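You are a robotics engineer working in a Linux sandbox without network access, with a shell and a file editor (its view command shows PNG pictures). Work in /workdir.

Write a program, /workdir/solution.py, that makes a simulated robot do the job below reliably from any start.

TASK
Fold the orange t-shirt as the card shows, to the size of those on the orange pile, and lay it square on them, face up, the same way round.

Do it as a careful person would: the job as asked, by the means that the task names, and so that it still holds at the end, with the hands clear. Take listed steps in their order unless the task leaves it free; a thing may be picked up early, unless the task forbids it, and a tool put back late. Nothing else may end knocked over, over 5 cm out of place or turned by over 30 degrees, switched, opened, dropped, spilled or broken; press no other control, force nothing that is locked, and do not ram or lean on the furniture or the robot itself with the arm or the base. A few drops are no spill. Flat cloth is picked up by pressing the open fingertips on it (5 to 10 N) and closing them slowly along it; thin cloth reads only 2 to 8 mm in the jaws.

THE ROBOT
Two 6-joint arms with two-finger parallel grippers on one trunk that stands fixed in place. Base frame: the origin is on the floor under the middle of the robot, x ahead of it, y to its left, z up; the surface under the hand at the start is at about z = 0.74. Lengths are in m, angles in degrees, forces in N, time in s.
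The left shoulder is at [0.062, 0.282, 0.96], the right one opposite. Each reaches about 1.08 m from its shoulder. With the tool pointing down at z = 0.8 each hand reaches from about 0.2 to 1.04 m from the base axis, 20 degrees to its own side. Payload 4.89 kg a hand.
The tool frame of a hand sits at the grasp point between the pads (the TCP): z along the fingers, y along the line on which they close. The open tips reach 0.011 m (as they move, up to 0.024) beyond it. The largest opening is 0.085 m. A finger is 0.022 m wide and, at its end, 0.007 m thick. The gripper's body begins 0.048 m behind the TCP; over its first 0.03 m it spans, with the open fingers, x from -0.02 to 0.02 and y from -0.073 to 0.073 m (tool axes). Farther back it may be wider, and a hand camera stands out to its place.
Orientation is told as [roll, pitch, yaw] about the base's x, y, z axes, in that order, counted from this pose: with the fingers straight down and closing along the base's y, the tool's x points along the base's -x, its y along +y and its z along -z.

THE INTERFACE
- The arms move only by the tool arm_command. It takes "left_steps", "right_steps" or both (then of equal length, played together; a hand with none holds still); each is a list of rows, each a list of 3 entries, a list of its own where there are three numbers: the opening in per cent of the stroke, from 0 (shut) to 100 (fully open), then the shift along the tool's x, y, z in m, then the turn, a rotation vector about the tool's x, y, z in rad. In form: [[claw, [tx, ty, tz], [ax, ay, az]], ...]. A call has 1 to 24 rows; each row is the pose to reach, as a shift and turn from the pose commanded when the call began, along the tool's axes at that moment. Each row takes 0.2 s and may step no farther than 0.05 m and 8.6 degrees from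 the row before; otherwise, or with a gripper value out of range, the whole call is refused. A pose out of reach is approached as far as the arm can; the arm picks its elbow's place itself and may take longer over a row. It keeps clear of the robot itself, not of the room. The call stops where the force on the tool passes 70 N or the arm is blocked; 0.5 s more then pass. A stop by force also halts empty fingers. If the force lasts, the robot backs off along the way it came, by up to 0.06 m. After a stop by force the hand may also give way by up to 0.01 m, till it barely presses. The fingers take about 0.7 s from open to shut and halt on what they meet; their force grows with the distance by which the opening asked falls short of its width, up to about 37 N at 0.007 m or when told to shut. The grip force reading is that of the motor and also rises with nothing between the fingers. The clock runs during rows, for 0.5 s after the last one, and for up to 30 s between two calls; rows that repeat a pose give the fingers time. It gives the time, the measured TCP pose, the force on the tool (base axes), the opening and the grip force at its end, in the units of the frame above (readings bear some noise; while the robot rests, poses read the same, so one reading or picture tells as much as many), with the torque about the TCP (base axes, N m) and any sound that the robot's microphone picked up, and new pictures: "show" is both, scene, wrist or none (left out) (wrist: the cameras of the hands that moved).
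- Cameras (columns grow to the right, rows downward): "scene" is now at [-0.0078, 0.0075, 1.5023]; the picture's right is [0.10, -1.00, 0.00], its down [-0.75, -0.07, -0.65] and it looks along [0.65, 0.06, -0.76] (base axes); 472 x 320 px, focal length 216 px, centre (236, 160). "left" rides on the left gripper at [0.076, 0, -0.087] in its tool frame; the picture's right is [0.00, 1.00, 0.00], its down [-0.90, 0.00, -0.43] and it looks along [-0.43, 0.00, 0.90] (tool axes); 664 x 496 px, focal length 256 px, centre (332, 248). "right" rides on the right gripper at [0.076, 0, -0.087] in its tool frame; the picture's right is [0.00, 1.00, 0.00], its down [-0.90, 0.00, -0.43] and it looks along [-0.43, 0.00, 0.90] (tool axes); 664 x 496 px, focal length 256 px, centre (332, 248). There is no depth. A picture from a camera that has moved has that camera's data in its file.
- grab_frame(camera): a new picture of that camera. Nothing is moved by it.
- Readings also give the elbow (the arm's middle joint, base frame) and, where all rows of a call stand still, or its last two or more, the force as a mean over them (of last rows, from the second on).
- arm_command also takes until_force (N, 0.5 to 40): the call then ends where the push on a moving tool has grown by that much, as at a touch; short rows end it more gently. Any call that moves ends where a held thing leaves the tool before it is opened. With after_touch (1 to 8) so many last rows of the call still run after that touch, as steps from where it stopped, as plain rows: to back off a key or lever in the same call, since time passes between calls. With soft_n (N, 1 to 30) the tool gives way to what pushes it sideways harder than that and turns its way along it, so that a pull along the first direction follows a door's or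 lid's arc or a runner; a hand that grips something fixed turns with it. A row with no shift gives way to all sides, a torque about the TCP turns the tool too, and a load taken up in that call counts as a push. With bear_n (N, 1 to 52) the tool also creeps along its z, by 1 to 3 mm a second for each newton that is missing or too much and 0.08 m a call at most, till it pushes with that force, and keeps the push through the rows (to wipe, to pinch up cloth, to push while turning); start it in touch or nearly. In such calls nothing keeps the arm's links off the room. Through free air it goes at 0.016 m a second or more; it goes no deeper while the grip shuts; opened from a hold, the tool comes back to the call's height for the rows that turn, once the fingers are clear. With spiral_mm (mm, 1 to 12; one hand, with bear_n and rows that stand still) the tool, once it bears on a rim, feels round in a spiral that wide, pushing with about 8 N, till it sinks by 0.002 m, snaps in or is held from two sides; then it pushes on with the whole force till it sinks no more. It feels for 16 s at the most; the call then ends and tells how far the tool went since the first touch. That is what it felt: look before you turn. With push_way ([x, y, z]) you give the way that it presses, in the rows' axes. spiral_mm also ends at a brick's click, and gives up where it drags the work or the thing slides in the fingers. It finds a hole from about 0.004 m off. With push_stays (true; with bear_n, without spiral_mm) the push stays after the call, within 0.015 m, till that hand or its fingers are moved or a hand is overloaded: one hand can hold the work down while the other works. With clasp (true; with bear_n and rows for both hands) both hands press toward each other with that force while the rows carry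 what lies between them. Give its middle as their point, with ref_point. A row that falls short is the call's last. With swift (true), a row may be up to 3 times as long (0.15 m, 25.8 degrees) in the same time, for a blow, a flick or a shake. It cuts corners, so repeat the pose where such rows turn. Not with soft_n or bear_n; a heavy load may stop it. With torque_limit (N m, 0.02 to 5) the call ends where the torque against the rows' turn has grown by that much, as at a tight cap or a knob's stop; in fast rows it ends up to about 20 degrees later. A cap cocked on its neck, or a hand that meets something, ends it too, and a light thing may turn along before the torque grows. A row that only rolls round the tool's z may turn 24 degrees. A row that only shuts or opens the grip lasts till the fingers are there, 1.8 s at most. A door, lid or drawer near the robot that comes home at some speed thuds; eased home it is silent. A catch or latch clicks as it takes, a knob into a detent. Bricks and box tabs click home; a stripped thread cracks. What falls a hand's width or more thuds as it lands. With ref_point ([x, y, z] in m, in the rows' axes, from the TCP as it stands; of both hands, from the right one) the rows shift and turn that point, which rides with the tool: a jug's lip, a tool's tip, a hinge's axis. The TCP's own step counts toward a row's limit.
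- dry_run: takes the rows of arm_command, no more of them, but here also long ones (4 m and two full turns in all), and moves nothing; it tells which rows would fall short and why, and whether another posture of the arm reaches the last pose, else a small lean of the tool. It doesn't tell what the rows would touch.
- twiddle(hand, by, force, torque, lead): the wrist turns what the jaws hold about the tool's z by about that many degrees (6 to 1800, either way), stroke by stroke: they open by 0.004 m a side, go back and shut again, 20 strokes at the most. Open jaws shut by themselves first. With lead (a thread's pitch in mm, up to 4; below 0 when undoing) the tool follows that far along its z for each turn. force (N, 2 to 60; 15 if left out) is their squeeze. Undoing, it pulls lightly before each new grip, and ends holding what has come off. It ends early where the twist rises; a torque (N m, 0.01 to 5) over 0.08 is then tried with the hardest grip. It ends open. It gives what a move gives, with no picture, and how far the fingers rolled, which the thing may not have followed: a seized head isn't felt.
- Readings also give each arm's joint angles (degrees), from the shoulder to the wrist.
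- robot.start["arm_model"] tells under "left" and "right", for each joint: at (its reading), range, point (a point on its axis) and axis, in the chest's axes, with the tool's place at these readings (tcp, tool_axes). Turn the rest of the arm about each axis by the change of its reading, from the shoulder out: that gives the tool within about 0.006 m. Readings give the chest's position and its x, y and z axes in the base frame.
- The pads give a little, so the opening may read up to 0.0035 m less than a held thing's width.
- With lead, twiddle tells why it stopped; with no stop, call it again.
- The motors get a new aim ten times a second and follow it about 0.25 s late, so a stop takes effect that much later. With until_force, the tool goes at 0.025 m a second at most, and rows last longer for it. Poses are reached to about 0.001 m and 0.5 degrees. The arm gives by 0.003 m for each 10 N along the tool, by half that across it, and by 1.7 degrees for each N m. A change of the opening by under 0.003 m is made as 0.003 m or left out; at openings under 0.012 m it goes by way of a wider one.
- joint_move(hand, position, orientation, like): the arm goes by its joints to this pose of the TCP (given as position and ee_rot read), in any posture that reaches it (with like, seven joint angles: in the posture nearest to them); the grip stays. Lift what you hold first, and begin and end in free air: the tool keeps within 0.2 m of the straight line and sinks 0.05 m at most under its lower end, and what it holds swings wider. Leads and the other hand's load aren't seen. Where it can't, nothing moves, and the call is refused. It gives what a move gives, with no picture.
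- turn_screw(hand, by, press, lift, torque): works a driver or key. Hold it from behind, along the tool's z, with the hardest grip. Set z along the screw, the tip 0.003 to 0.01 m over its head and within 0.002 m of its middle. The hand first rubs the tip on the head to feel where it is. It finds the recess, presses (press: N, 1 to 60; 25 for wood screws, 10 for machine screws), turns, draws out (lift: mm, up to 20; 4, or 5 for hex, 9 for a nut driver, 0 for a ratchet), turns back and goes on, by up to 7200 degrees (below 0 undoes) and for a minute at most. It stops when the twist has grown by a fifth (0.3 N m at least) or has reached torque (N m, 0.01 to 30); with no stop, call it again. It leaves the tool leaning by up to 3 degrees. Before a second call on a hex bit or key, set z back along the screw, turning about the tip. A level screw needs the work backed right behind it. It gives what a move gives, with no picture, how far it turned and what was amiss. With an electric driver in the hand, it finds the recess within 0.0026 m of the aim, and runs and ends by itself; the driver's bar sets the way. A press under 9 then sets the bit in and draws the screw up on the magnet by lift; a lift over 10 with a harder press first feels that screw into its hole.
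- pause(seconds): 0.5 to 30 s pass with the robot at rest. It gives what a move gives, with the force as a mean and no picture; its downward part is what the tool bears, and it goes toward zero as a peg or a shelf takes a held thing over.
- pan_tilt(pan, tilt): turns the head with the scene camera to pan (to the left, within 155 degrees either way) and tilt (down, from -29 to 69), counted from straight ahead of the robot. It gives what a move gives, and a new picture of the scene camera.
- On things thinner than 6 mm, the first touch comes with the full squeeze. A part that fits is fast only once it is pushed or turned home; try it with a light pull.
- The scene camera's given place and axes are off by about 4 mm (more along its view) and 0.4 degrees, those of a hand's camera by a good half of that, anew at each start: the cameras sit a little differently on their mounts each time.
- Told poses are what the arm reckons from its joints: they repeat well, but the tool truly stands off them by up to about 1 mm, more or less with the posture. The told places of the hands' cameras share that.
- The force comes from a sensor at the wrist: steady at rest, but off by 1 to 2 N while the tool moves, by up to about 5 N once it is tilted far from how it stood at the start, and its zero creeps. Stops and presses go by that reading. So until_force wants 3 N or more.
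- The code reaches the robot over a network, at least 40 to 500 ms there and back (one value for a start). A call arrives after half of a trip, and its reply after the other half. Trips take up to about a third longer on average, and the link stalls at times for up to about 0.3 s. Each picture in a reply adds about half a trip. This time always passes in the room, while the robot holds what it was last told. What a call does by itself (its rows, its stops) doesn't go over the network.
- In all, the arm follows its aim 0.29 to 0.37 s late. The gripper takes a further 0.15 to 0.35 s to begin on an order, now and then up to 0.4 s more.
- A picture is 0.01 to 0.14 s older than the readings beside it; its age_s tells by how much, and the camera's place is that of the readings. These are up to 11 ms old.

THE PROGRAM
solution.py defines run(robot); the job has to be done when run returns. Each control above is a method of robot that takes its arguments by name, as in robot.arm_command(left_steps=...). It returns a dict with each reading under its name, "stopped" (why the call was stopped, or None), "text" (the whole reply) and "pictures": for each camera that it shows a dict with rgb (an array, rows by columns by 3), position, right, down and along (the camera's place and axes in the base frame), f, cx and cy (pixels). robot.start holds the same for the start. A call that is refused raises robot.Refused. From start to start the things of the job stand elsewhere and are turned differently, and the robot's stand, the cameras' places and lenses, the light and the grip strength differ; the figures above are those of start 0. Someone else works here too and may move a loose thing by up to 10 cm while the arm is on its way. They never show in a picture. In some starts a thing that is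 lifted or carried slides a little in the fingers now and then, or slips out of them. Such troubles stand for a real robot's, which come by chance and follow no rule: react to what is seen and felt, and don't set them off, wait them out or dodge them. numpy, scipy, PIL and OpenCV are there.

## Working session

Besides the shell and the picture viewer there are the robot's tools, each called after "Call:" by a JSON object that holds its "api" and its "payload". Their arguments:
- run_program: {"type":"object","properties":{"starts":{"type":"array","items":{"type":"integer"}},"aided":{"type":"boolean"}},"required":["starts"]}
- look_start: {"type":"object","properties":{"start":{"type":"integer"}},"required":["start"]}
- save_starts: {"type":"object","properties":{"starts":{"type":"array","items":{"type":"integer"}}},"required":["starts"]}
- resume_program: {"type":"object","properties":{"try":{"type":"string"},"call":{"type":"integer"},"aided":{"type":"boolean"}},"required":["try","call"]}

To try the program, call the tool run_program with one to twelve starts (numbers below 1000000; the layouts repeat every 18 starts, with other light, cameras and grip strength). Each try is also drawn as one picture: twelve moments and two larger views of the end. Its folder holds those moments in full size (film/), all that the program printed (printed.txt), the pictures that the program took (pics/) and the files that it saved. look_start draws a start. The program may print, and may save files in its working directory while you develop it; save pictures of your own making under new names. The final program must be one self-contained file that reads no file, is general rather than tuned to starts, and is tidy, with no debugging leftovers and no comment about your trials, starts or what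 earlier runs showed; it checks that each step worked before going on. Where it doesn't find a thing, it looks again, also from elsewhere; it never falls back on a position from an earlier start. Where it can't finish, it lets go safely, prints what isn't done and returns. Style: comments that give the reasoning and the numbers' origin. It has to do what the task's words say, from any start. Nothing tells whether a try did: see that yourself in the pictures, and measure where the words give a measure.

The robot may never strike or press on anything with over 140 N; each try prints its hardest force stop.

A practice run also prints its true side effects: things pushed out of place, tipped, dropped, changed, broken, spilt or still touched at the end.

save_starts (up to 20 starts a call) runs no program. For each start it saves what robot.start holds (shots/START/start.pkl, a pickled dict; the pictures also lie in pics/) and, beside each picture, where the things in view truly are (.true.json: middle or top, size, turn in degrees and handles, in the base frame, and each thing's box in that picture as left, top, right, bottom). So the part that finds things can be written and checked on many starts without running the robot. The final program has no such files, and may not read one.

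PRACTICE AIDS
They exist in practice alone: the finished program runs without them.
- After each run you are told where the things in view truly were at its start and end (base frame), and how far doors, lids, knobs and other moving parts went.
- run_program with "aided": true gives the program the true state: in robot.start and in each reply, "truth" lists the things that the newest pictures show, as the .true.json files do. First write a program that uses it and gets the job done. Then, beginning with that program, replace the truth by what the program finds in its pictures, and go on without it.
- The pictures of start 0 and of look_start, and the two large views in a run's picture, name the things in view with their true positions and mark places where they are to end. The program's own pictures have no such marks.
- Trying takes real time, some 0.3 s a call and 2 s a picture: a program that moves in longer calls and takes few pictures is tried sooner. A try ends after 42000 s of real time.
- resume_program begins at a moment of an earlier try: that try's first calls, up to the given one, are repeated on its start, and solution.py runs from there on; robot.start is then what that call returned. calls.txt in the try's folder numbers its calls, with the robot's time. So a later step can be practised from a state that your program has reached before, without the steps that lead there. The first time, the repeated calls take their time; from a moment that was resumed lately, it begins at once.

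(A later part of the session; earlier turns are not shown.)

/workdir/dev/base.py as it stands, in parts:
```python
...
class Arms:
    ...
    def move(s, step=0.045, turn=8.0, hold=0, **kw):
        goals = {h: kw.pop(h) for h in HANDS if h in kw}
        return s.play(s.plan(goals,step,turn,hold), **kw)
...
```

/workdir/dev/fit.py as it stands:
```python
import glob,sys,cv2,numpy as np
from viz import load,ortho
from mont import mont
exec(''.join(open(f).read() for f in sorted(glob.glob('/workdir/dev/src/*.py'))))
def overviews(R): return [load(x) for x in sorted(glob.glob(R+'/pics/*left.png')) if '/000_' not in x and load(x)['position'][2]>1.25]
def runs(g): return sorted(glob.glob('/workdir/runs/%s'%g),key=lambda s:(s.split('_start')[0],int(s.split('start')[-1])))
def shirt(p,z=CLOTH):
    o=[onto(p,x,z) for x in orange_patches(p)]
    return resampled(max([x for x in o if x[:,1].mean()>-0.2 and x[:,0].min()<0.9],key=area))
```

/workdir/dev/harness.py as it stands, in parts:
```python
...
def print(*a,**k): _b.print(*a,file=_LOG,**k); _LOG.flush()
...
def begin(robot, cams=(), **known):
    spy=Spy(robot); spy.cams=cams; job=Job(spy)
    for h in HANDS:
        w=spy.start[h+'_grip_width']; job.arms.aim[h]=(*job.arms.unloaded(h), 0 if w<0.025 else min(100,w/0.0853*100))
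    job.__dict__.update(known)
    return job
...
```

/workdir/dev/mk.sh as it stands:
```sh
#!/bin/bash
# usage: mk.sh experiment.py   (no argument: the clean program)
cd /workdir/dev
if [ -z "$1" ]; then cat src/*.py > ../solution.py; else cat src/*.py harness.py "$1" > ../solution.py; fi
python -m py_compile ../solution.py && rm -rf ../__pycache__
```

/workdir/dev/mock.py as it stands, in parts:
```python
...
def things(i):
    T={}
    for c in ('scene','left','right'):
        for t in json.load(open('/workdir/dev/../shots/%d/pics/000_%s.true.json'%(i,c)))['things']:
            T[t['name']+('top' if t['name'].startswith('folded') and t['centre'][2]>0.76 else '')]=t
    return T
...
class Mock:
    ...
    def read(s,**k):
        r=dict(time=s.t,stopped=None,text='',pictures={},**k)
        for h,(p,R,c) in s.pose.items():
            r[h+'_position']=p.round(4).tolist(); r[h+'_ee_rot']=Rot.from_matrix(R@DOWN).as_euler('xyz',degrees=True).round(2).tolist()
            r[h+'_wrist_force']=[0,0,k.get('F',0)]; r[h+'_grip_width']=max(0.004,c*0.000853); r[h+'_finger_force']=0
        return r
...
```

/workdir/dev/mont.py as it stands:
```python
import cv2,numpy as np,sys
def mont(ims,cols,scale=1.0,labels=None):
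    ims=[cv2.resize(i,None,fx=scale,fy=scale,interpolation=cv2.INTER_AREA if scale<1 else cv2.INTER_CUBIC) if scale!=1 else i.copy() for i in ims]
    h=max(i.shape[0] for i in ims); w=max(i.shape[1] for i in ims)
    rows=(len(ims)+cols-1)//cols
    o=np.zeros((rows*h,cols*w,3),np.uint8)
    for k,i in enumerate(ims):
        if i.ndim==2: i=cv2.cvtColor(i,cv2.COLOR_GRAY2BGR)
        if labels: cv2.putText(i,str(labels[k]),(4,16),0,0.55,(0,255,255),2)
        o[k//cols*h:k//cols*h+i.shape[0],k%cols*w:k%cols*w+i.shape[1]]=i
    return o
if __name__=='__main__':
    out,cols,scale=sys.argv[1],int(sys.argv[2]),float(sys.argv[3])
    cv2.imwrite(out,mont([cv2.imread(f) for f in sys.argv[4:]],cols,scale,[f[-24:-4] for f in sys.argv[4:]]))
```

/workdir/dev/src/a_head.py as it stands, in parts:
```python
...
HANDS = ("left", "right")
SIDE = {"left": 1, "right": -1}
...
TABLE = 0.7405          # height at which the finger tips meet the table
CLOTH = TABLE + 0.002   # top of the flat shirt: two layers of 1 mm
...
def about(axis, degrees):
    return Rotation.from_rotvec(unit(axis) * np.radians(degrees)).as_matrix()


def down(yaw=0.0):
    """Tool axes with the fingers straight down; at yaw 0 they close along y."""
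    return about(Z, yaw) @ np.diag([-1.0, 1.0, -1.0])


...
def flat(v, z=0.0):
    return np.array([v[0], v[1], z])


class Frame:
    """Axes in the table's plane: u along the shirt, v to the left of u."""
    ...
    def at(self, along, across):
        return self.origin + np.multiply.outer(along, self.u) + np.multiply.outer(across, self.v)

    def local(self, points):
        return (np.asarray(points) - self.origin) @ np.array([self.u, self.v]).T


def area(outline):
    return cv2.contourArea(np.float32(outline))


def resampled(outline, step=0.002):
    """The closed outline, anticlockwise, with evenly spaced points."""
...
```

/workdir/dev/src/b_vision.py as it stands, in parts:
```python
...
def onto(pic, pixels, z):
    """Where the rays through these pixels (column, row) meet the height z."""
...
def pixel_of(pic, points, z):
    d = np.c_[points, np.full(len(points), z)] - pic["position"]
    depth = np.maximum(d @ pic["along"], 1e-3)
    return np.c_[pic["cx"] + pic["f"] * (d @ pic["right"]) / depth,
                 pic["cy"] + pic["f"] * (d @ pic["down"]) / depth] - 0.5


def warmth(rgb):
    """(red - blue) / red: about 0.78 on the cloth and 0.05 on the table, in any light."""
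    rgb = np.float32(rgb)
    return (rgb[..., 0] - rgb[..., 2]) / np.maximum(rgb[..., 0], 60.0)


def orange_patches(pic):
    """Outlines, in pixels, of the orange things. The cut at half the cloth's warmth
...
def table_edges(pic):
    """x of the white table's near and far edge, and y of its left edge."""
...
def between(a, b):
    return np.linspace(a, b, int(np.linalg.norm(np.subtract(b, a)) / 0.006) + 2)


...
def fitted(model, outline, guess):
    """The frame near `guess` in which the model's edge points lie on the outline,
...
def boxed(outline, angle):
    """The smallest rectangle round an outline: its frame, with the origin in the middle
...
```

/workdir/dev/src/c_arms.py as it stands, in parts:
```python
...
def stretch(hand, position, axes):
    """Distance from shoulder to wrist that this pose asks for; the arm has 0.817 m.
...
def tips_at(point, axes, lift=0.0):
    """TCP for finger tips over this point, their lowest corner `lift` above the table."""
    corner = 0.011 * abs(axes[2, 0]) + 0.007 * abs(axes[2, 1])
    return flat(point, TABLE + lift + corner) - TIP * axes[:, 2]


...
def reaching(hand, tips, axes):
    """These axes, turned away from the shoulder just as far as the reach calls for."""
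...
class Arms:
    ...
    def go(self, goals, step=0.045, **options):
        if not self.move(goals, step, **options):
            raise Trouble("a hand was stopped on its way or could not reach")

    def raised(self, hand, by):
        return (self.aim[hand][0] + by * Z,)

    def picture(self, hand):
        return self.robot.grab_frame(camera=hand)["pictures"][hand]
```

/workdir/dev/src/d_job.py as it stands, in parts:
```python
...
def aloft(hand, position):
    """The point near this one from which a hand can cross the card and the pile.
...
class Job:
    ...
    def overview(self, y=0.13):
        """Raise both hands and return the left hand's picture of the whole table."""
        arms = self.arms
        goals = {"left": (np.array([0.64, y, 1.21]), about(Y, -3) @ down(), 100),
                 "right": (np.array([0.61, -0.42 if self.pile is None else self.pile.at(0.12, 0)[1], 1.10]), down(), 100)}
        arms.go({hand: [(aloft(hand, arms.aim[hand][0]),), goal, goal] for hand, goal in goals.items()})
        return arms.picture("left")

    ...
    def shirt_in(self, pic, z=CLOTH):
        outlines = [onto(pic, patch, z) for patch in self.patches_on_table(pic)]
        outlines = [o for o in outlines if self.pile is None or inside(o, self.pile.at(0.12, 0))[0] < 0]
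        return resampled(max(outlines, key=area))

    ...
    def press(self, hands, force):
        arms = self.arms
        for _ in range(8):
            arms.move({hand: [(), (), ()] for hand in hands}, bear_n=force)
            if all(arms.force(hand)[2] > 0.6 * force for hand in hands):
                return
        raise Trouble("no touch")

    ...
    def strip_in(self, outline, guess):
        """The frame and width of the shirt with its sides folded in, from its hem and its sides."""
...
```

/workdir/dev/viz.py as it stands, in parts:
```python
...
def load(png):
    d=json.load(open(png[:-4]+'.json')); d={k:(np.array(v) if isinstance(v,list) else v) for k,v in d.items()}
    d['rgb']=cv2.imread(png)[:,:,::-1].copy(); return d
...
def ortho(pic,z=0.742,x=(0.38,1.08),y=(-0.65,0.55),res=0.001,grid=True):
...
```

View /workdir/dev/out/a.png

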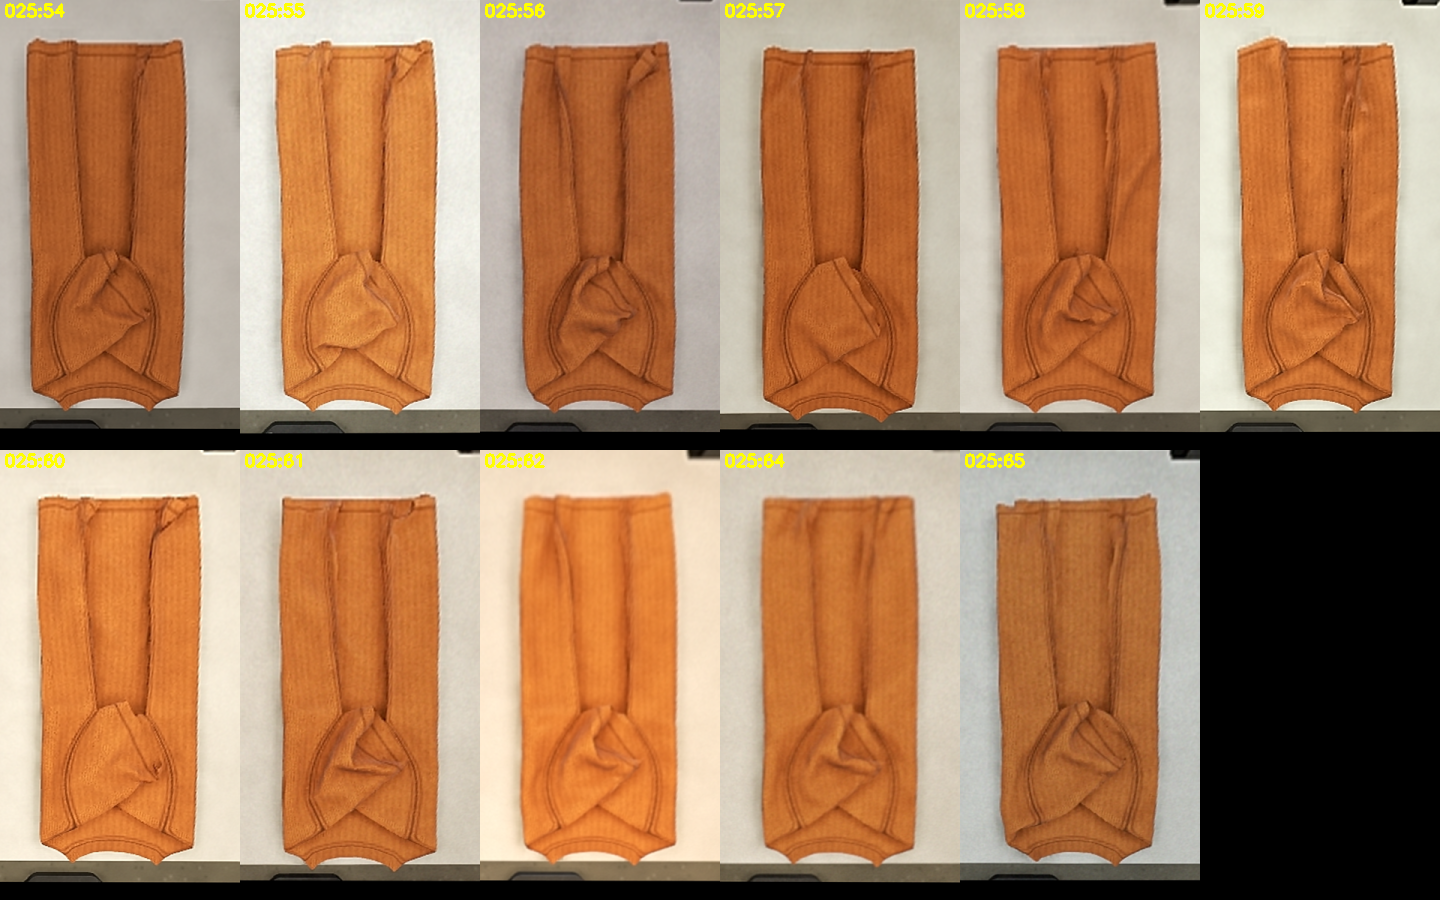

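```bash
cd /workdir/dev; cat > e9.py <<'EOF'
VAR=dict(way='u',mid=0.013,open=42,pitch=4,inset=0.016,lean=3,shift=0.0,force=7,roll=35,sweep=0.03,low=0.03,nose=0.253)
VAR.update(@@)
def hem(job,strip,outline):
    V=VAR; arms=job.arms; edge=strip.local(outline); grips={}; shifts={}
    hem = np.median(edge[(edge[:, 0] > 0.35) & (abs(edge[:, 1]) < 0.07), 0])
    for hand in HANDS:
        s=SIDE[hand]; across = edge[:, 1] * s
        side = np.median(across[(abs(edge[:, 0] - hem + 0.03) < 0.015) & (across > 0)])
        end = edge[(edge[:,0]>0.35)&(abs(across-side+V['inset'])<0.011),0].max()
        if V['way']=='u':
            point = strip.at(end - V['mid'], s * (side - V['inset']))
            upright = about(flat(strip.u), -V['lean'] * s) @ down(strip.angle - 90)
            axes = about(flat(strip.v),V['pitch']) @ upright; shifts[hand]=-strip.u*V['shift']
        else:
            point = strip.at(end - V['mid'], s * (side - V['inset']))
            upright = about(flat(strip.u), -V['lean'] * s) @ down(strip.angle)
            axes = upright; shifts[hand]=-s*strip.v*V['shift']
        grips[hand] = point, reaching(hand, flat(point, TABLE + 0.04), axes), upright
    arms.go({hand: [(aloft(hand, tips_at(point, axes)), axes, V['open'])] for hand, (point, axes, _) in grips.items()})
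    arms.go({hand: [(tips_at(point, axes, 0.04), axes), (tips_at(point, axes, 0.008),)] for hand, (point, axes, _) in grips.items()})
    job.press(grips,V['force']); arms.picture('right')
    if V['shift']:
        arms.move({h:[(arms.aim[h][0]+flat(shifts[h])*t,None,V['open']*(1-t)) for t in (0.15,0.3,0.45,0.6,0.75,1)] for h in HANDS},bear_n=V['force'])
        arms.move({h:[(),(),()] for h in HANDS},bear_n=V['force'])
    else: arms.move({hand: [(None, None, 0)] for hand in grips}, bear_n=V['force'])
    arms.go({hand: [arms.raised(hand, 0.014)] for hand in HANDS}, step=0.007)
    arms.picture('right'); arms.picture('left')
    way=-strip.u; line=strip.at(V['nose']+0.0025,0); hinge=np.cross(Z,flat(way)); goals={}; away={}; roll=V['roll']; sweep=V['sweep']; low=V['low']
    for hand, (point, axes, upright) in grips.items():
        point=point+shifts[hand]
        travel = 2 * (line - point) @ way+V.get('more',0)
        rolled = [about(hinge, a) @ about(flat(way), b) @ upright for a in range(roll, -1, -5) for b in (0, 8, -8, 16, -16)]
        last = next((a for a in rolled if stretch(hand, tips_at(point + way * (travel + sweep), a, 0.06), a) < 0.803), axes)
        turn = Rotation.from_matrix(last @ axes.T).as_rotvec(); goals[hand] = []
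        for t in np.linspace(0, 1, 9)[1:]:
            turned = Rotation.from_rotvec(turn * t).as_matrix() @ axes
            height = V.get('arc',0.75) * travel / 2 * np.sin(np.pi * t) + low * t
            goals[hand].append((tips_at(point + way * travel * (1 - np.cos(np.pi * t)) / 2-SIDE[hand]*strip.v*V.get('slack',0)*t, turned, height), turned))
        end = goals[hand][-1][0]
        away[hand] = [(end + flat(sweep * way),), (end + flat((sweep + 0.01) * way, 0.04),)]
    if not arms.move(goals, step=0.03):
        arms.go({hand: goal[-1:] for hand, goal in goals.items()}, step=0.03)
    arms.picture('right'); arms.picture('scene')
    arms.go({hand: [(None, None, 35)] for hand in HANDS})
    arms.go(away, step=0.02)
def run(robot):
    job=begin(robot); print(VAR)
    try:
        pic=job.arms.picture('left'); job.near,job.far,job.left=table_edges(pic)
        job.pile=Frame((0.6,job.arms.aim['right'][0][1]),0)
        shirt=job.shirt_in(pic); strip=job.strip_in(shirt,Frame((0.423,0),0))
        hem(job,strip,shirt); job.overview()
    except Exception as e:
        import traceback; print(traceback.format_exc()); _b.print('ERR',repr(e))
EOF
cat > var.sh <<'EOF'
#!/bin/bash
# var.sh experiment.py 'dict(...)'
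cd /workdir/dev; python - "$1" "$2" <<'PY'
import sys
open('out/var.py','w').write(open(sys.argv[1]).read().replace('@@',sys.argv[2]))
PY
./mk.sh out/var.py
EOF
chmod +x var.sh; ./var.sh e9.py 'dict()'
cat > hv.py <<'EOF'
"""hv.py runs...: hem experiment pictures"""
import sys,glob,cv2,re,numpy as np
from viz import load,ortho
from mont import mont
rows=[]
for r in sys.argv[1:]:
    R=glob.glob('/workdir/runs/%s_*'%r)[0]; F=[f for f in sorted(glob.glob(R+'/pics/*.png')) if '/000_' not in f][-6:]
    L=open(R+'/log.txt').read().split('\n'); print(r,L[0]); print('   ',[re.findall(r' w([\d.]+)',l) for l in L if l.startswith('#') and re.search(r' w0.00',l)],[l[:90] for l in L if '>>' in l],re.findall(r"'top_z': ([\d.]+)",' '.join(L))[-1:])
    ims=[cv2.resize(cv2.imread(f)[150:420,197:467],(300,300)) for f in F[:4]]+[ortho(load(F[-1]),z=0.748,x=(0.39,0.69),y=(-0.15,0.15),grid=False)]
    rows.append(mont(ims,5,1,[r]*5))
cv2.imwrite('/workdir/dev/out/a.png',np.vstack(rows))
EOF
```

```text
(no output)
```

Call:
{"api": "resume_program", "payload": {"try": "025_start60", "call": 53, "aided": true}}

```text
start 60: the program ran to its end; ended at 163 s after 19 calls; force stops 0; side effects: none; picture: runs/026_start60/film.png
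truly, at the start (base frame, m): orange t-shirt middle [0.657, 0.009, 0.751], its own corners (two of the hem, then the upper outer ends) [[0.533, 0.12, 0.742], [0.53, -0.171, 0.742], [0.761, -0.194, 0.741], [0.611, 0.18, 0.741]], the middle of its top edge [0.819, 0.081, 0.742], 54% lying open; folded orange t-shirt middle [0.587, -0.451, 0.771], turned -93.0 degrees; folded orange t-shirt middle [0.596, -0.462, 0.75], turned -96.0 degrees; folding card middle [0.848, -0.395, 0.842], turned -89.0 degrees; lantern stem middle [0.53, 0.516, 0.808], turned -90.0 degrees; teal lantern rib middle [0.732, 0.498, 0.81], turned -180.0 degrees
truly, at the end (base frame, m): orange t-shirt middle [0.56, -0.002, 0.752], its own corners (two of the hem, then the upper outer ends) [[0.421, 0.076, 0.735], [0.423, -0.059, 0.745], [0.544, 0.047, 0.749], [0.552, -0.053, 0.755]], the middle of its top edge [0.455, -0.001, 0.742], 29% lying open; folded orange t-shirt middle [0.587, -0.451, 0.771], turned -93.0 degrees; folded orange t-shirt middle [0.596, -0.462, 0.75], turned -96.0 degrees; folding card middle [0.848, -0.395, 0.842], turned -89.0 degrees
```

```bash
cd /workdir/dev; python hv.py 026; cut -c1-220 /workdir/runs/026_start60/log.txt
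```

```text
026 {'way': 'u', 'mid': 0.013, 'open': 42, 'pitch': 4, 'inset': 0.016, 'lean': 3, 'shift': 0.0, 'force': 7, 'roll': 35, 'sweep': 0.03, 'low': 0.03, 'nose': 0.253}
    [['0.0029', '0.0043'], ['0.0029', '0.0041'], ['0.0024', '0.0041'], ['0.0024', '0.0041']] [] ['0.778']
{'way': 'u', 'mid': 0.013, 'open': 42, 'pitch': 4, 'inset': 0.016, 'lean': 3, 'shift': 0.0, 'force': 7, 'roll': 35, 'sweep': 0.03, 'low': 0.03, 'nose': 0.253}
   truth {'centre': [0.662, 0.0, 0.747], 'corners': [[0.914, 0.11, 0.745], [0.456, 0.104, 0.75], [0.45, -0.098, 0.748], [0.916, -0.103, 0.742]], 'top_z': 0.767, 'own_corners': [[0.912, 0.047, 0.754], [0.907, -0.061, 0.76
strip [0.4236 0.0015] -0.08107619325156595 [0.2056 0.2189] 0.0017132228285709893
#2 t138.6 real 16 n12  | l [0.8116, 0.0955, 0.9008] [-2.0, -3.8, -89.6] F[-0.1, -0.1, 0.5] w0.0360 g0 | r [0.6982, -0.0904, 0.9394] [-2.6, 3.9, -90.2] F[-0.7, -0.8, 1.0] w0.0360 g0
#3 t141.5 real 44 n7  | l [0.9093, 0.0953, 0.7757] [-2.0, -3.8, -89.5] F[0.6, 0.2, 0.2] w0.0360 g0 | r [0.9066, -0.0896, 0.7723] [-2.6, 4.1, -90.2] F[-0.4, -0.6, 0.5] w0.0360 g0
#4 t142.9 real 77 n3 {'bear_n': 7} | l [0.9091, 0.0951, 0.7671] [-2.0, -3.8, -89.5] F[-0.3, 0.0, 0.8] w0.0360 g0 | r [0.9066, -0.0889, 0.7662] [-2.6, 4.1, -90.2] F[-0.2, -1.2, 5.0] w0.0360 g0
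#5 t144.2 real 101 n3 {'bear_n': 7} | l [0.9091, 0.0952, 0.765] [-2.0, -3.9, -89.5] F[0.1, 0.2, 4.5] w0.0365 g0 | r [0.9066, -0.089, 0.7659] [-2.6, 4.1, -90.2] F[0.1, -0.8, 6.7] w0.0360 g1
#7 t146.0 real 134 n1 {'bear_n': 7} | l [0.9089, 0.095, 0.7663] [-2.0, -3.9, -89.5] F[-1.1, 0.1, 7.3] w0.0029 g27 | r [0.906, -0.0888, 0.7681] [-2.6, 4.2, -90.1] F[-1.2, -0.7, 6.3] w0.0043 g26
#8 t147.1 real 156 n2  | l [0.9096, 0.095, 0.7758] [-2.0, -3.9, -89.5] F[-0.2, 0.1, 0.0] w0.0029 g27 | r [0.906, -0.0887, 0.7785] [-2.7, 4.1, -90.1] F[-0.8, -0.4, 0.2] w0.0041 g27
#11 t153.2 real 283 n24  | l [0.4431, 0.0961, 0.8155] [33.3, -2.3, -91.8] F[0.8, 0.8, 0.0] w0.0024 g26 | r [0.4425, -0.0897, 0.8146] [33.4, 2.4, -88.4] F[-1.3, 2.1, 1.1] w0.0041 g27
#12 t155.1 real 328 n1  | l [0.4371, 0.0969, 0.7945] [34.8, -2.3, -91.9] F[0.9, 0.5, 0.0] w0.0024 g27 | r [0.4361, -0.0894, 0.7938] [35.2, 2.4, -88.3] F[-0.9, 2.5, 1.1] w0.0041 g27
   truth {'centre': [0.561, -0.002, 0.754], 'corners': [[0.664, 0.101, 0.757], [0.45, 0.111, 0.777], [0.441, -0.101, 0.784], [0.663, -0.102, 0.763]], 'top_z': 0.791, 'own_corners': [[0.423, 0.074, 0.777], [0.427, -0.066,
#15 t157.1 real 377 n1  | l [0.4367, 0.097, 0.7936] [35.3, -2.3, -91.9] F[0.7, 0.6, 0.0] w0.0295 g0 | r [0.4361, -0.0894, 0.7939] [35.2, 2.4, -88.3] F[-1.0, 2.1, 1.1] w0.0300 g0
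#16 t158.9 real 401 n5  | l [0.3971, 0.0968, 0.8336] [35.0, -2.4, -91.9] F[0.7, 0.8, -0.4] w0.0295 g0 | r [0.396, -0.0897, 0.8325] [35.2, 2.4, -88.3] F[-0.9, 1.6, 0.5] w0.0300 g0
#17 t162.8 real 408 n16  | l [0.6393, 0.131, 1.2088] [-0.1, -3.1, -0.2] F[0.2, -0.1, 0.3] w0.0852 g0 | r [0.6086, -0.4559, 1.0991] [0.0, 0.0, -0.2] F[-0.4, -0.2, 0.0] w0.0852 g0
   truth {'centre': [0.56, -0.002, 0.752], 'corners': [[0.664, 0.101, 0.757], [0.42, 0.1, 0.74], [0.424, -0.099, 0.753], [0.663, -0.102, 0.763]], 'top_z': 0.778, 'own_corners': [[0.421, 0.076, 0.735], [0.423, -0.059, 0.7
```

View /workdir/dev/out/a.png

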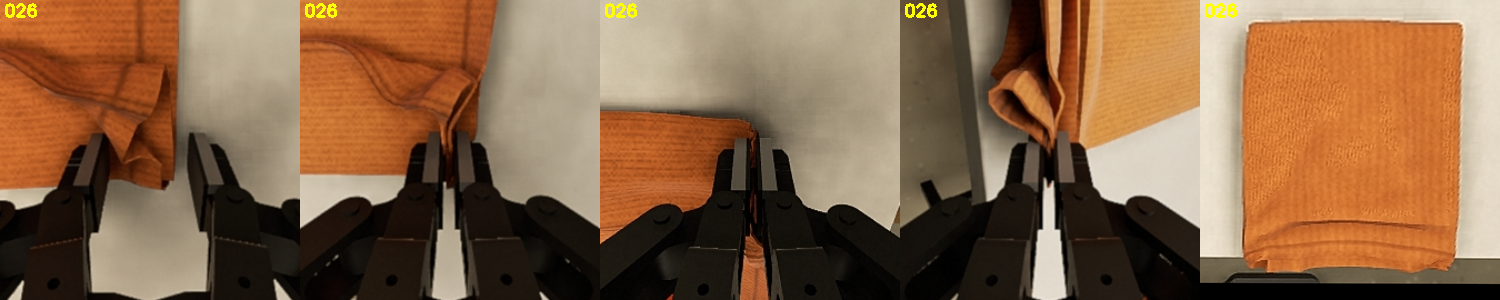

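```bash
cd /workdir/dev; grep -A3 -B3 "held thing" /workdir/runs/025_start57/log.txt | cut -c1-260; grep -l "held thing" /workdir/runs/0{1,2}*/log.txt | wc -l; grep -h -B1 "held thing" /workdir/runs/0{1,2}*/log.txt | grep -o "w0\.[0-9]* g[0-9]*\|row [0-9]* ([a-z]* hand): the held thing left the tool; the commanded pose is now the measured one \[" | tr '\n' ' ' | sed 's/: the held[^[]*\[/\n/g'; python t6.py '025_*' | grep pile | cut -c1-200; grep -A12 "^pack" /workdir/runs/025_start54/log.txt | cut -c1-200
python - <<'EOF'
from fit import *
from mock import things
for R in runs('025_*'):
    n=int(R.split('start')[-1]); F=sorted(glob.glob(R+'/pics/*.png')); F=[f for f in F if '/000_' not in f][:2]; pics=[load(f) for f in F]
    far=table_edges(pics[0])[1]; out=[]
    for pic in pics:
        D=[onto(pic,p,TABLE+0.105) for p in orange_patches(pic)]
        out.append([round(float(d[:,1].mean()+0.045),3) for d in D if 0.0008<area(d)<0.009 and far-0.22<d[:,0].mean()<far and d[:,1].max()<0])
    c=things(n%18).get('folding card'); print(n,c and (round(c['centre'][1]+0.16,3),c['yaw']),[max(o,default=None) for o in out])
EOF
```

```text
#66 t153.7 real 4802 n1 {'bear_n': 7} | l [0.8867, 0.0903, 0.7672] [0.0, -7.9, -89.7] F[-0.5, 0.0, 6.6] w0.0020 g20
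#67 t155.6 real 4871 n2  | l [0.8867, 0.0911, 0.7776] [-0.2, -7.7, -89.6] F[0.4, -0.2, 0.0] w0.0020 g20 | r [0.8928, -0.0875, 0.7788] [0.0, 8.2, -89.5] F[-1.0, -0.2, -1.1] w0.0009 g18
#68 t160.9 real 5074 n23  | l [0.4497, 0.0887, 0.8248] [33.1, -6.8, -93.9] F[0.5, -1.3, -0.8] w0.0020 g20 | r [0.4511, -0.0929, 0.8248] [33.3, 6.9, -85.3] F[-0.9, -0.6, -0.3] w0.0000 g13
      >> stopped in row 22 (right hand): the held thing left the tool; the commanded pose is now the measured one ['stopped in row 22 (right hand): the held thing left the tool; the commanded pose is now the measured one']
note fold stopped
#69 t162.2 real 5124 n2  | l [0.4408, 0.0878, 0.7955] [35.2, -6.5, -94.1] F[1.1, -1.3, -1.3] w0.0020 g20 | r [0.4424, -0.093, 0.7958] [35.1, 6.4, -85.1] F[-0.6, -1.0, -0.4] w0.0000 g13
#70 t163.9 real 5181 n1  | l [0.4406, 0.0878, 0.7954] [35.2, -6.5, -94.2] F[0.8, -1.3, -1.5] w0.0299 g0 | r [0.4423, -0.0931, 0.7957] [35.1, 6.4, -85.1] F[-0.6, -0.8, -0.4] w0.0299 g0
4
w0.0000 g18 w0.0036 g6 row 5 (left hand)
 w0.0024 g22 w0.0000 g17 row 6 (right hand)
 w0.0008 g0 w0.0024 g4 row 19 (left hand)
 w0.0020 g20 w0.0000 g13 row 22 (right hand)
 54 pile o [-0.116  0.001] ang 0.2 l 0.236 w 0.213 tips [-0.093  0.078 -0.093 -0.076] w ['0.0072', '0.0075'] 
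55 pile o [-0.117 -0.005] ang 1.0 l 0.236 w 0.214 tips [-0.096  0.068 -0.093 -0.078] w ['0.0076', '0.0060'] 
56 pile o [-0.118  0.001] ang 0.2 l 0.238 w 0.214 tips [-0.098  0.077 -0.096 -0.076] w ['0.0076', '0.0072'] 
57 pile o [-0.123 -0.007] ang 0.9 l 0.241 w 0.218 tips [-0.099  0.075 -0.097 -0.087] w ['0.0087', '0.0107'] 
58 pile o [-0.124 -0.005] ang -0.3 l 0.237 w 0.213 tips [-0.099  0.076 -0.101 -0.085] w ['0.0076', '0.0080'] 
59 pile o [-0.12  -0.001] ang 0.2 l 0.236 w 0.214 tips [-0.094  0.076 -0.093 -0.077] w ['0.0081', '0.0072'] 
60 pile o [-0.121 -0.007] ang 0.7 l 0.237 w 0.214 tips [-0.11   0.076 -0.106 -0.089] w ['0.0079', '0.0072'] 
61 pile o [-0.118 -0.005] ang 0.7 l 0.236 w 0.212 tips [-0.095  0.074 -0.093 -0.083] w ['0.0073', '0.0073'] 
62 pile o [-0.123 -0.007] ang 1.2 l 0.240 w 0.215 tips [-0.098  0.071 -0.094 -0.084] w ['0.0076', '0.0076'] 
64 pile o [-0.121 -0.003] ang -0.3 l 0.236 w 0.213 tips [-0.1    0.081 -0.098 -0.086] w ['0.0080', '0.0076'] 
65 pile o [-0.117 -0.003] ang 0.8 l 0.237 w 0.213 tips [-0.102  0.081 -0.101 -0.085] w ['0.0087', '0.0072'] 
pack [0.4297 0.0135] 0.2902805085488126 0.24820767010837216 0.21028631161636074 0.012894764540996357
   truth {'centre': [0.566, 0.017, 0.752], 'corners': [[0.67, 0.118, 0.749], [0.433, 0.107, 0.75], [0.439, -0.08, 0.759], [0.67, -0.085, 0.744]], 'top_z': 0.775, 'own_corners': [[0.43, 0.064, 0.742], 
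#65 t144.9 real 3660 n17  | l [0.6652, 0.0933, 0.7725] [-20.4, -5.6, -87.6] F[-0.5, -0.6, -0.5] w0.0516 g0 | r [0.6665, -0.0645, 0.7728] [20.3, -5.2, 88.4] F[1.2, -0.4, 1.7] w0.0524 g0
#66 t145.9 real 3704 n1  | l [0.6652, 0.0934, 0.7727] [-20.3, -5.6, -87.6] F[-0.2, -0.5, 0.0] w0.0516 g0 | r [0.6662, -0.0645, 0.773] [20.2, -5.2, 88.4] F[1.2, -0.5, 1.5] w0.0524 g0
#67 t149.9 real 3944 n6  | l [0.6609, 0.094, 0.7705] [-20.2, -5.6, -87.6] F[0.7, -0.1, 1.8] w0.0144 g3 | r [0.661, -0.065, 0.7711] [20.3, -5.5, 88.3] F[0.0, -0.8, 4.6] w0.0133 g8
#68 t151.8 real 4060 n1  | l [0.658, 0.0934, 0.771] [-20.3, -5.8, -87.5] F[0.1, -0.6, 5.3] w0.0081 g40 | r [0.6586, -0.0651, 0.7718] [20.4, -5.4, 88.3] F[0.8, 0.7, 6.7] w0.0092 g42
#69 t152.9 real 4123 n2  | l [0.6578, 0.0938, 0.7889] [-20.2, -5.7, -87.5] F[-0.6, -0.5, -0.3] w0.0072 g37 | r [0.6581, -0.065, 0.7887] [20.2, -5.2, 88.3] F[0.7, -0.3, 0.5] w0.0085 g40
#70 t156.5 real 4336 n13  | l [0.5226, 0.0928, 1.084] [15.1, -5.4, -91.2] F[0.7, -0.3, 0.2] w0.0072 g37 | r [0.5236, -0.0664, 1.0844] [-15.0, -6.0, 91.9] F[0.4, 0.9, -1.2] w0.0075 g37
note lay 0.2510923771353073 0.010442353513467558
#71 t159.7 real 4499 n12  | l [0.6213, -0.2365, 1.0806] [30.7, -10.0, -92.0] F[2.0, -0.1, 0.8] w0.0072 g36 | r [0.633, -0.3977, 1.0808] [-30.3, -5.4, 97.2] F[0.5, 1.4, -1.7] w0.0072 g35
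   truth {'centre': [0.646, -0.317, 0.972], 'corners': [[0.67, -0.218, 0.884], [0.628, -0.213, 1.072], [0.614, -0.42, 0.866], [0.666, -0.415, 0.941]], 'top_z': 1.084, 'own_corners': [[0.641, -0.263, 0
   truth {'centre': [0.644, -0.317, 0.972], 'corners': [[0.668, -0.218, 0.883], [0.618, -0.22, 0.874], [0.613, -0.422, 0.866], [0.668, -0.411, 0.99]], 'top_z': 1.084, 'own_corners': [[0.641, -0.264, 0
#74 t161.8 real 4588 n6  | l [0.6999, -0.2297, 1.0689] [35.7, -9.8, -92.9] F[2.0, -0.9, 0.5] w0.0072 g35 | r [0.7109, -0.3908, 1.0699] [-35.3, -5.1, 97.5] F[0.9, 0.9, -2.0] w0.0072 g36
54 (-0.179, -100.0) [-0.189, -0.244]
55 (-0.323, -89.0) [-0.34, -0.321]
56 (-0.338, -87.0) [-0.355, -0.334]
57 (-0.307, -88.0) [-0.32, -0.305]
58 (-0.245, -91.0) [-0.262, -0.243]
59 (-0.299, -86.0) [-0.312, -0.294]
60 (-0.235, -89.0) [-0.25, -0.233]
61 None [-0.351, -0.319]
62 (-0.286, -90.0) [-0.309, -0.281]
63 (-0.093, -86.0) [-0.103, -0.072]
64 (-0.302, -89.0) [-0.324, -0.302]
65 (-0.276, -89.0) [-0.293, -0.27]
```

```bash
cd /workdir/dev; cat > t9.py <<'EOF'
from fit import *
from ster import frame as tframe
np.set_printoptions(precision=3,suppress=True,linewidth=200)
def ink(p,o,z,t):
    q=np.int32(pixel_of(p,o,z)); m=cv2.erode(cv2.fillPoly(np.zeros(p['rgb'].shape[:2],'u1'),[q],1),np.ones((5,5)))
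    rgb=np.float32(p['rgb']); k=(m>0)&(rgb[...,2]>t*rgb[...,0])
    return round(k.sum()/m.sum(),4)
ims=[]
for R in runs('025_*'):
    ov=overviews(R); n=int(R.split('start')[-1])
    if len(ov)<8: continue
    S=shirt(ov[0]); c,u,v=tframe(n)
    F=sorted(glob.glob(R+'/pics/*.png')); rs=[load(x) for x in F[3:] if 'right' in x]; top=[p for p in rs if p['position'][2]>1.17 and abs(p['along'][2]+0.9)<0.03]
    get=lambda p,z:max([onto(p,q,z) for q in orange_patches(p) if np.linalg.norm(onto(p,q,z).mean(0)-c)<0.12],key=area)
    o=get(top[-2],0.765); f,l,w=boxed(o,0)
    print(n,[ink(ov[0],S,CLOTH,t) for t in (0.85,1.1,1.3)],[ink(top[-2],o,0.765,t) for t in (0.85,1.1,1.3)],[ink(top[-1],get(top[-1],0.79),0.79,t) for t in (0.85,1.1,1.3)],end=' ')
    k=[i for i,x in enumerate(F) if 'scene' in x and '000_' not in x][0]; p=load(F[k-1]); ims.append(cv2.imread(F[k-1]))
    seen=np.vstack([resampled(onto(p,q,0.765)) for q in orange_patches(p)]); seen=seen[np.linalg.norm(seen-f.at(0.12,0),axis=1)<0.3]
    model=np.vstack([between((0,-w/2),(0,w/2-0.05)),between((0,-w/2),(0.17,-w/2))])
    res=[]
    for d in ((0,0),(0.07,0.07),(-0.07,0.07),(0.07,-0.07),(-0.07,-0.07),(0,0.1)):
        fits=[fitted(model,seen,Frame(f.origin+d+(a,b),f.angle)) for a in (0,-.07,.07) for b in (0,-.07,.07)]
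        g,m=min(fits,key=lambda x:x[1].mean()); res.append((f.local(g.origin),round(g.angle-f.angle,1),round(float(m.mean()),4)))
    print('old miss %.4f'%cKDTree(seen).query(f.at(*model.T))[0].mean(),res[0],[round(float(np.linalg.norm(r[0]-res[0][0])),3) for r in res[1:]])
cv2.imwrite('out/a.png',mont(ims,4,0.55))
EOF
python t9.py
```

```text
54 [np.float64(0.0099), np.float64(0.0019), np.float64(0.0)] [np.float64(0.0903), np.float64(0.0103), np.float64(0.0)] [np.float64(0.1006), np.float64(0.0452), np.float64(0.0)] old miss 0.0051 (array([-0.   ,  0.009]), -5.5, 0.0035) [0.001, 0.001, 0.0, 0.0, 0.001]
55 [np.float64(0.0108), np.float64(0.0007), np.float64(0.0)] [np.float64(0.0874), np.float64(0.0002), np.float64(0.0)] [np.float64(0.1023), np.float64(0.0131), np.float64(0.0)] old miss 0.0059 (array([0.004, 0.014]), -5.9, 0.0037) [0.0, 0.0, 0.0, 0.0, 0.001]
56 [np.float64(0.01), np.float64(0.0024), np.float64(0.0)] [np.float64(0.0882), np.float64(0.0031), np.float64(0.0)] [np.float64(0.1038), np.float64(0.0431), np.float64(0.0)] old miss 0.3584 (array([0.468, 0.11 ]), -69.0, 0.052) [0.004, 0.003, 0.004, 0.004, 0.003]
57 [np.float64(0.0036), np.float64(0.0), np.float64(0.0)] [np.float64(0.0026), np.float64(0.0), np.float64(0.0)] [np.float64(0.0483), np.float64(0.0), np.float64(0.0)] old miss 0.0067 (array([0.005, 0.015]), -5.7, 0.0038) [0.0, 0.146, 0.0, 0.0, 0.002]
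58 [np.float64(0.0066), np.float64(0.0), np.float64(0.0)] [np.float64(0.071), np.float64(0.0), np.float64(0.0)] [np.float64(0.093), np.float64(0.0), np.float64(0.0)] old miss 0.0091 (array([0.011, 0.011]), -5.6, 0.0037) [0.002, 0.002, 0.0, 0.0, 0.002]
59 [np.float64(0.0086), np.float64(0.0), np.float64(0.0)] [np.float64(0.0789), np.float64(0.0), np.float64(0.0)] [np.float64(0.1014), np.float64(0.0), np.float64(0.0)] old miss 0.0052 (array([0.002, 0.012]), -5.9, 0.0036) [0.0, 0.0, 0.0, 0.0, 0.0]
60 [np.float64(0.0048), np.float64(0.0), np.float64(0.0)] [np.float64(0.0265), np.float64(0.0), np.float64(0.0)] [np.float64(0.0745), np.float64(0.0), np.float64(0.0)] old miss 0.0081 (array([0.009, 0.015]), -6.3, 0.0037) [0.0, 0.0, 0.0, 0.0, 0.0]
61 [np.float64(0.0052), np.float64(0.0), np.float64(0.0)] [np.float64(0.0838), np.float64(0.0), np.float64(0.0)] [np.float64(0.0952), np.float64(0.0012), np.float64(0.0)] old miss 0.0063 (array([0.005, 0.014]), -5.7, 0.0038) [0.0, 0.0, 0.0, 0.0, 0.004]
62 [np.float64(0.0), np.float64(0.0), np.float64(0.0)] [np.float64(0.0339), np.float64(0.0), np.float64(0.0)] [np.float64(0.0791), np.float64(0.0), np.float64(0.0)] old miss 0.0068 (array([0.007, 0.014]), -6.9, 0.0036) [0.002, 0.0, 0.002, 0.0, 0.0]
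64 [np.float64(0.0033), np.float64(0.0), np.float64(0.0)] [np.float64(0.0533), np.float64(0.0), np.float64(0.0)] [np.float64(0.0841), np.float64(0.0), np.float64(0.0)] old miss 0.0079 (array([0.009, 0.013]), -6.1, 0.0037) [0.001, 0.0, 0.001, 0.0, 0.0]
65 [np.float64(0.0102), np.float64(0.0034), np.float64(0.0)] [np.float64(0.0922), np.float64(0.0119), np.float64(0.0)] [np.float64(0.114), np.float64(0.0604), np.float64(0.0)] old miss 0.0054 (array([0.   , 0.013]), -6.4, 0.0037) [0.0, 0.0, 0.0, 0.0, 0.0]
```

View /workdir/dev/out/a.png

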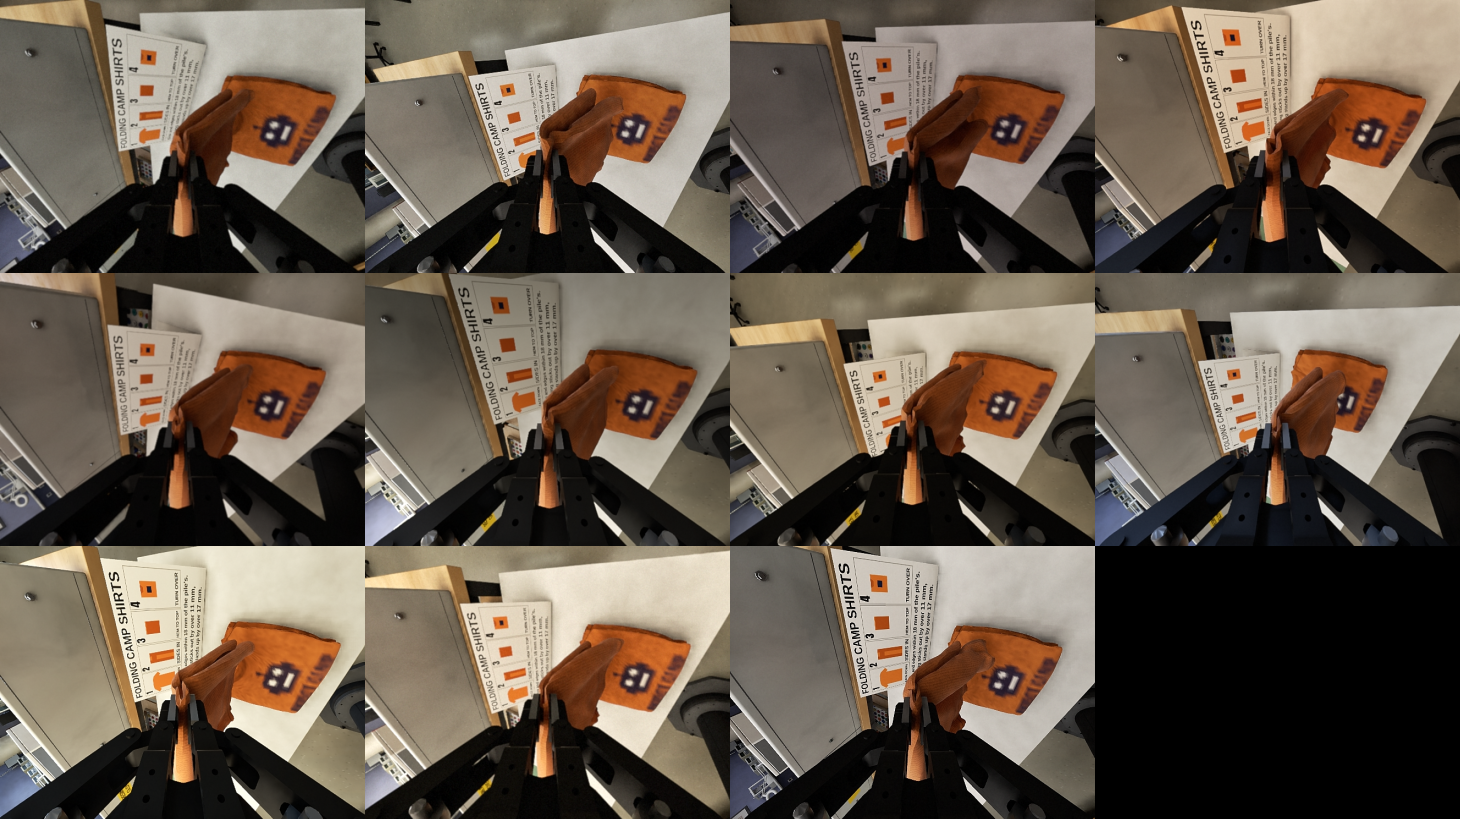

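```bash
cd /workdir/dev; cat > t9.py <<'EOF'
from fit import *
from ster import frame as tframe
import pickle
np.set_printoptions(precision=3,suppress=True,linewidth=200)
def ink(p,o,z,t=0.42):
    q=np.int32(pixel_of(p,o,z)); m=cv2.erode(cv2.fillPoly(np.zeros(p['rgb'].shape[:2],'u1'),[q],1),np.ones((5,5)))
    k=(m>0)&(warmth(p['rgb'])<t)
    return k.sum()/m.sum(), onto(p,np.argwhere(k)[:,::-1],z).mean(0) if k.any() else None
for R in runs('025_*'):
    ov=overviews(R); n=int(R.split('start')[-1])
    if len(ov)<8: continue
    c,u,v=tframe(n)
    F=sorted(glob.glob(R+'/pics/*.png')); rs=[load(x) for x in F[3:] if 'right' in x]; top=[p for p in rs if p['position'][2]>1.17 and abs(p['along'][2]+0.9)<0.03]
    get=lambda p,z:max([onto(p,q,z) for q in orange_patches(p) if np.linalg.norm(onto(p,q,z).mean(0)-c)<0.12],key=area)
    o=get(top[-2],0.765); f,l,w=boxed(o,0)
    a,b=ink(top[-2],get(top[-2],0.781),0.781),ink(top[-1],get(top[-1],0.805),0.805)
    print(n,np.array([ink(p,shirt(p),CLOTH)[0] for p in ov[:4]]),'%.3f %.3f'%(a[0],b[0]),f.local(a[1]),f.local(b[1]),end=' ')
    k=[i for i,x in enumerate(F) if 'scene' in x and '000_' not in x][0]; p=load(F[k-1])
    seen=np.vstack([resampled(onto(p,q,0.765)) for q in orange_patches(p)]); seen=seen[np.linalg.norm(seen-f.at(0.12,0),axis=1)<0.3]
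    if not len(seen): print('none'); continue
    e=f.local(resampled(o))[::3]; model=e[(e[:,0]<0.02)&(e[:,1]<w/2-0.04)|(e[:,1]<0.02-w/2)&(e[:,0]<0.18)]
    res=[]
    for d in ((0,0),(0.07,0.07),(-0.07,0.07),(0.07,-0.07),(-0.07,-0.07),(0,0.1)):
        fits=[fitted(model,seen,Frame(f.origin+d+(a,b),f.angle)) for a in (0,-.07,.07) for b in (0,-.07,.07)]
        g,m=min(fits,key=lambda x:x[1].mean()); res.append((f.local(g.origin),round(g.angle-f.angle,1),round(float(m.mean()),4)))
    print('old miss %.4f'%cKDTree(seen).query(f.at(*model.T))[0].mean(),res[0],[round(float(np.linalg.norm(r[0]-res[0][0])),3) for r in res[1:]])
EOF
python t9.py
```

```text
54 [0.018 0.    0.    0.   ] 0.111 0.140 [0.073 0.007] [0.072 0.003] old miss 0.0047 (array([-0.004, -0.002]), -1.5, 0.0013) [0.001, 0.001, 0.002, 0.002, 0.005]
55 [0.019 0.001 0.    0.   ] 0.110 0.147 [0.073 0.009] [ 0.065 -0.002] old miss 0.0019 (array([-0.,  0.]), -1.0, 0.0012) [0.0, 0.0, 0.0, 0.0, 0.006]
56 [0.017 0.001 0.    0.   ] 0.107 0.142 [0.074 0.008] [0.075 0.007] old miss 0.3500 (array([0.455, 0.109]), -69.6, 0.0553) [0.0, 0.0, 0.0, 0.0, 0.0]
57 [0.013 0.    0.    0.   ] 0.095 0.117 [0.076 0.009] [ 0.063 -0.002] old miss 0.0016 (array([0.001, 0.001]), -0.7, 0.0014) [0.0, 0.0, 0.0, 0.0, 0.002]
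58 [0.014 0.001 0.    0.   ] 0.102 0.113 [0.075 0.01 ] [0.063 0.004] old miss 0.0046 (array([0.006, 0.002]), -2.0, 0.0015) [0.0, 0.0, 0.0, 0.0, 0.006]
59 [0.017 0.001 0.    0.   ] 0.105 0.145 [0.075 0.008] [0.06  0.008] old miss 0.0029 (array([-0.002, -0.003]), -0.3, 0.0015) [0.002, 0.002, 0.002, 0.0, 0.002]
60 [0.015 0.001 0.    0.   ] 0.100 0.117 [0.075 0.011] [0.052 0.001] old miss 0.0033 (array([0.004, 0.002]), -1.9, 0.0012) [0.0, 0.0, 0.0, 0.002, 0.003]
61 [0.015 0.    0.    0.   ] 0.106 0.129 [0.074 0.009] [0.072 0.014] old miss 0.0016 (array([ 0., -0.]), -0.6, 0.0013) [0.0, 0.0, 0.0, 0.0, 0.006]
62 [0.009 0.    0.    0.   ] 0.099 0.136 [0.076 0.011] [0.063 0.012] old miss 0.0030 (array([ 0.002, -0.001]), -1.6, 0.0012) [0.0, 0.0, 0.0, 0.0, 0.006]
64 [0.012 0.    0.    0.   ] 0.102 0.115 [0.075 0.009] [0.067 0.006] old miss 0.0038 (array([0.005, 0.001]), -1.6, 0.0014) [0.0, 0.001, 0.001, 0.0, 0.003]
65 [0.019 0.001 0.    0.   ] 0.115 0.149 [0.073 0.009] [0.041 0.012] old miss 0.0045 (array([-0.005, -0.004]), -0.2, 0.0015) [0.002, 0.002, 0.002, 0.002, 0.009]
```

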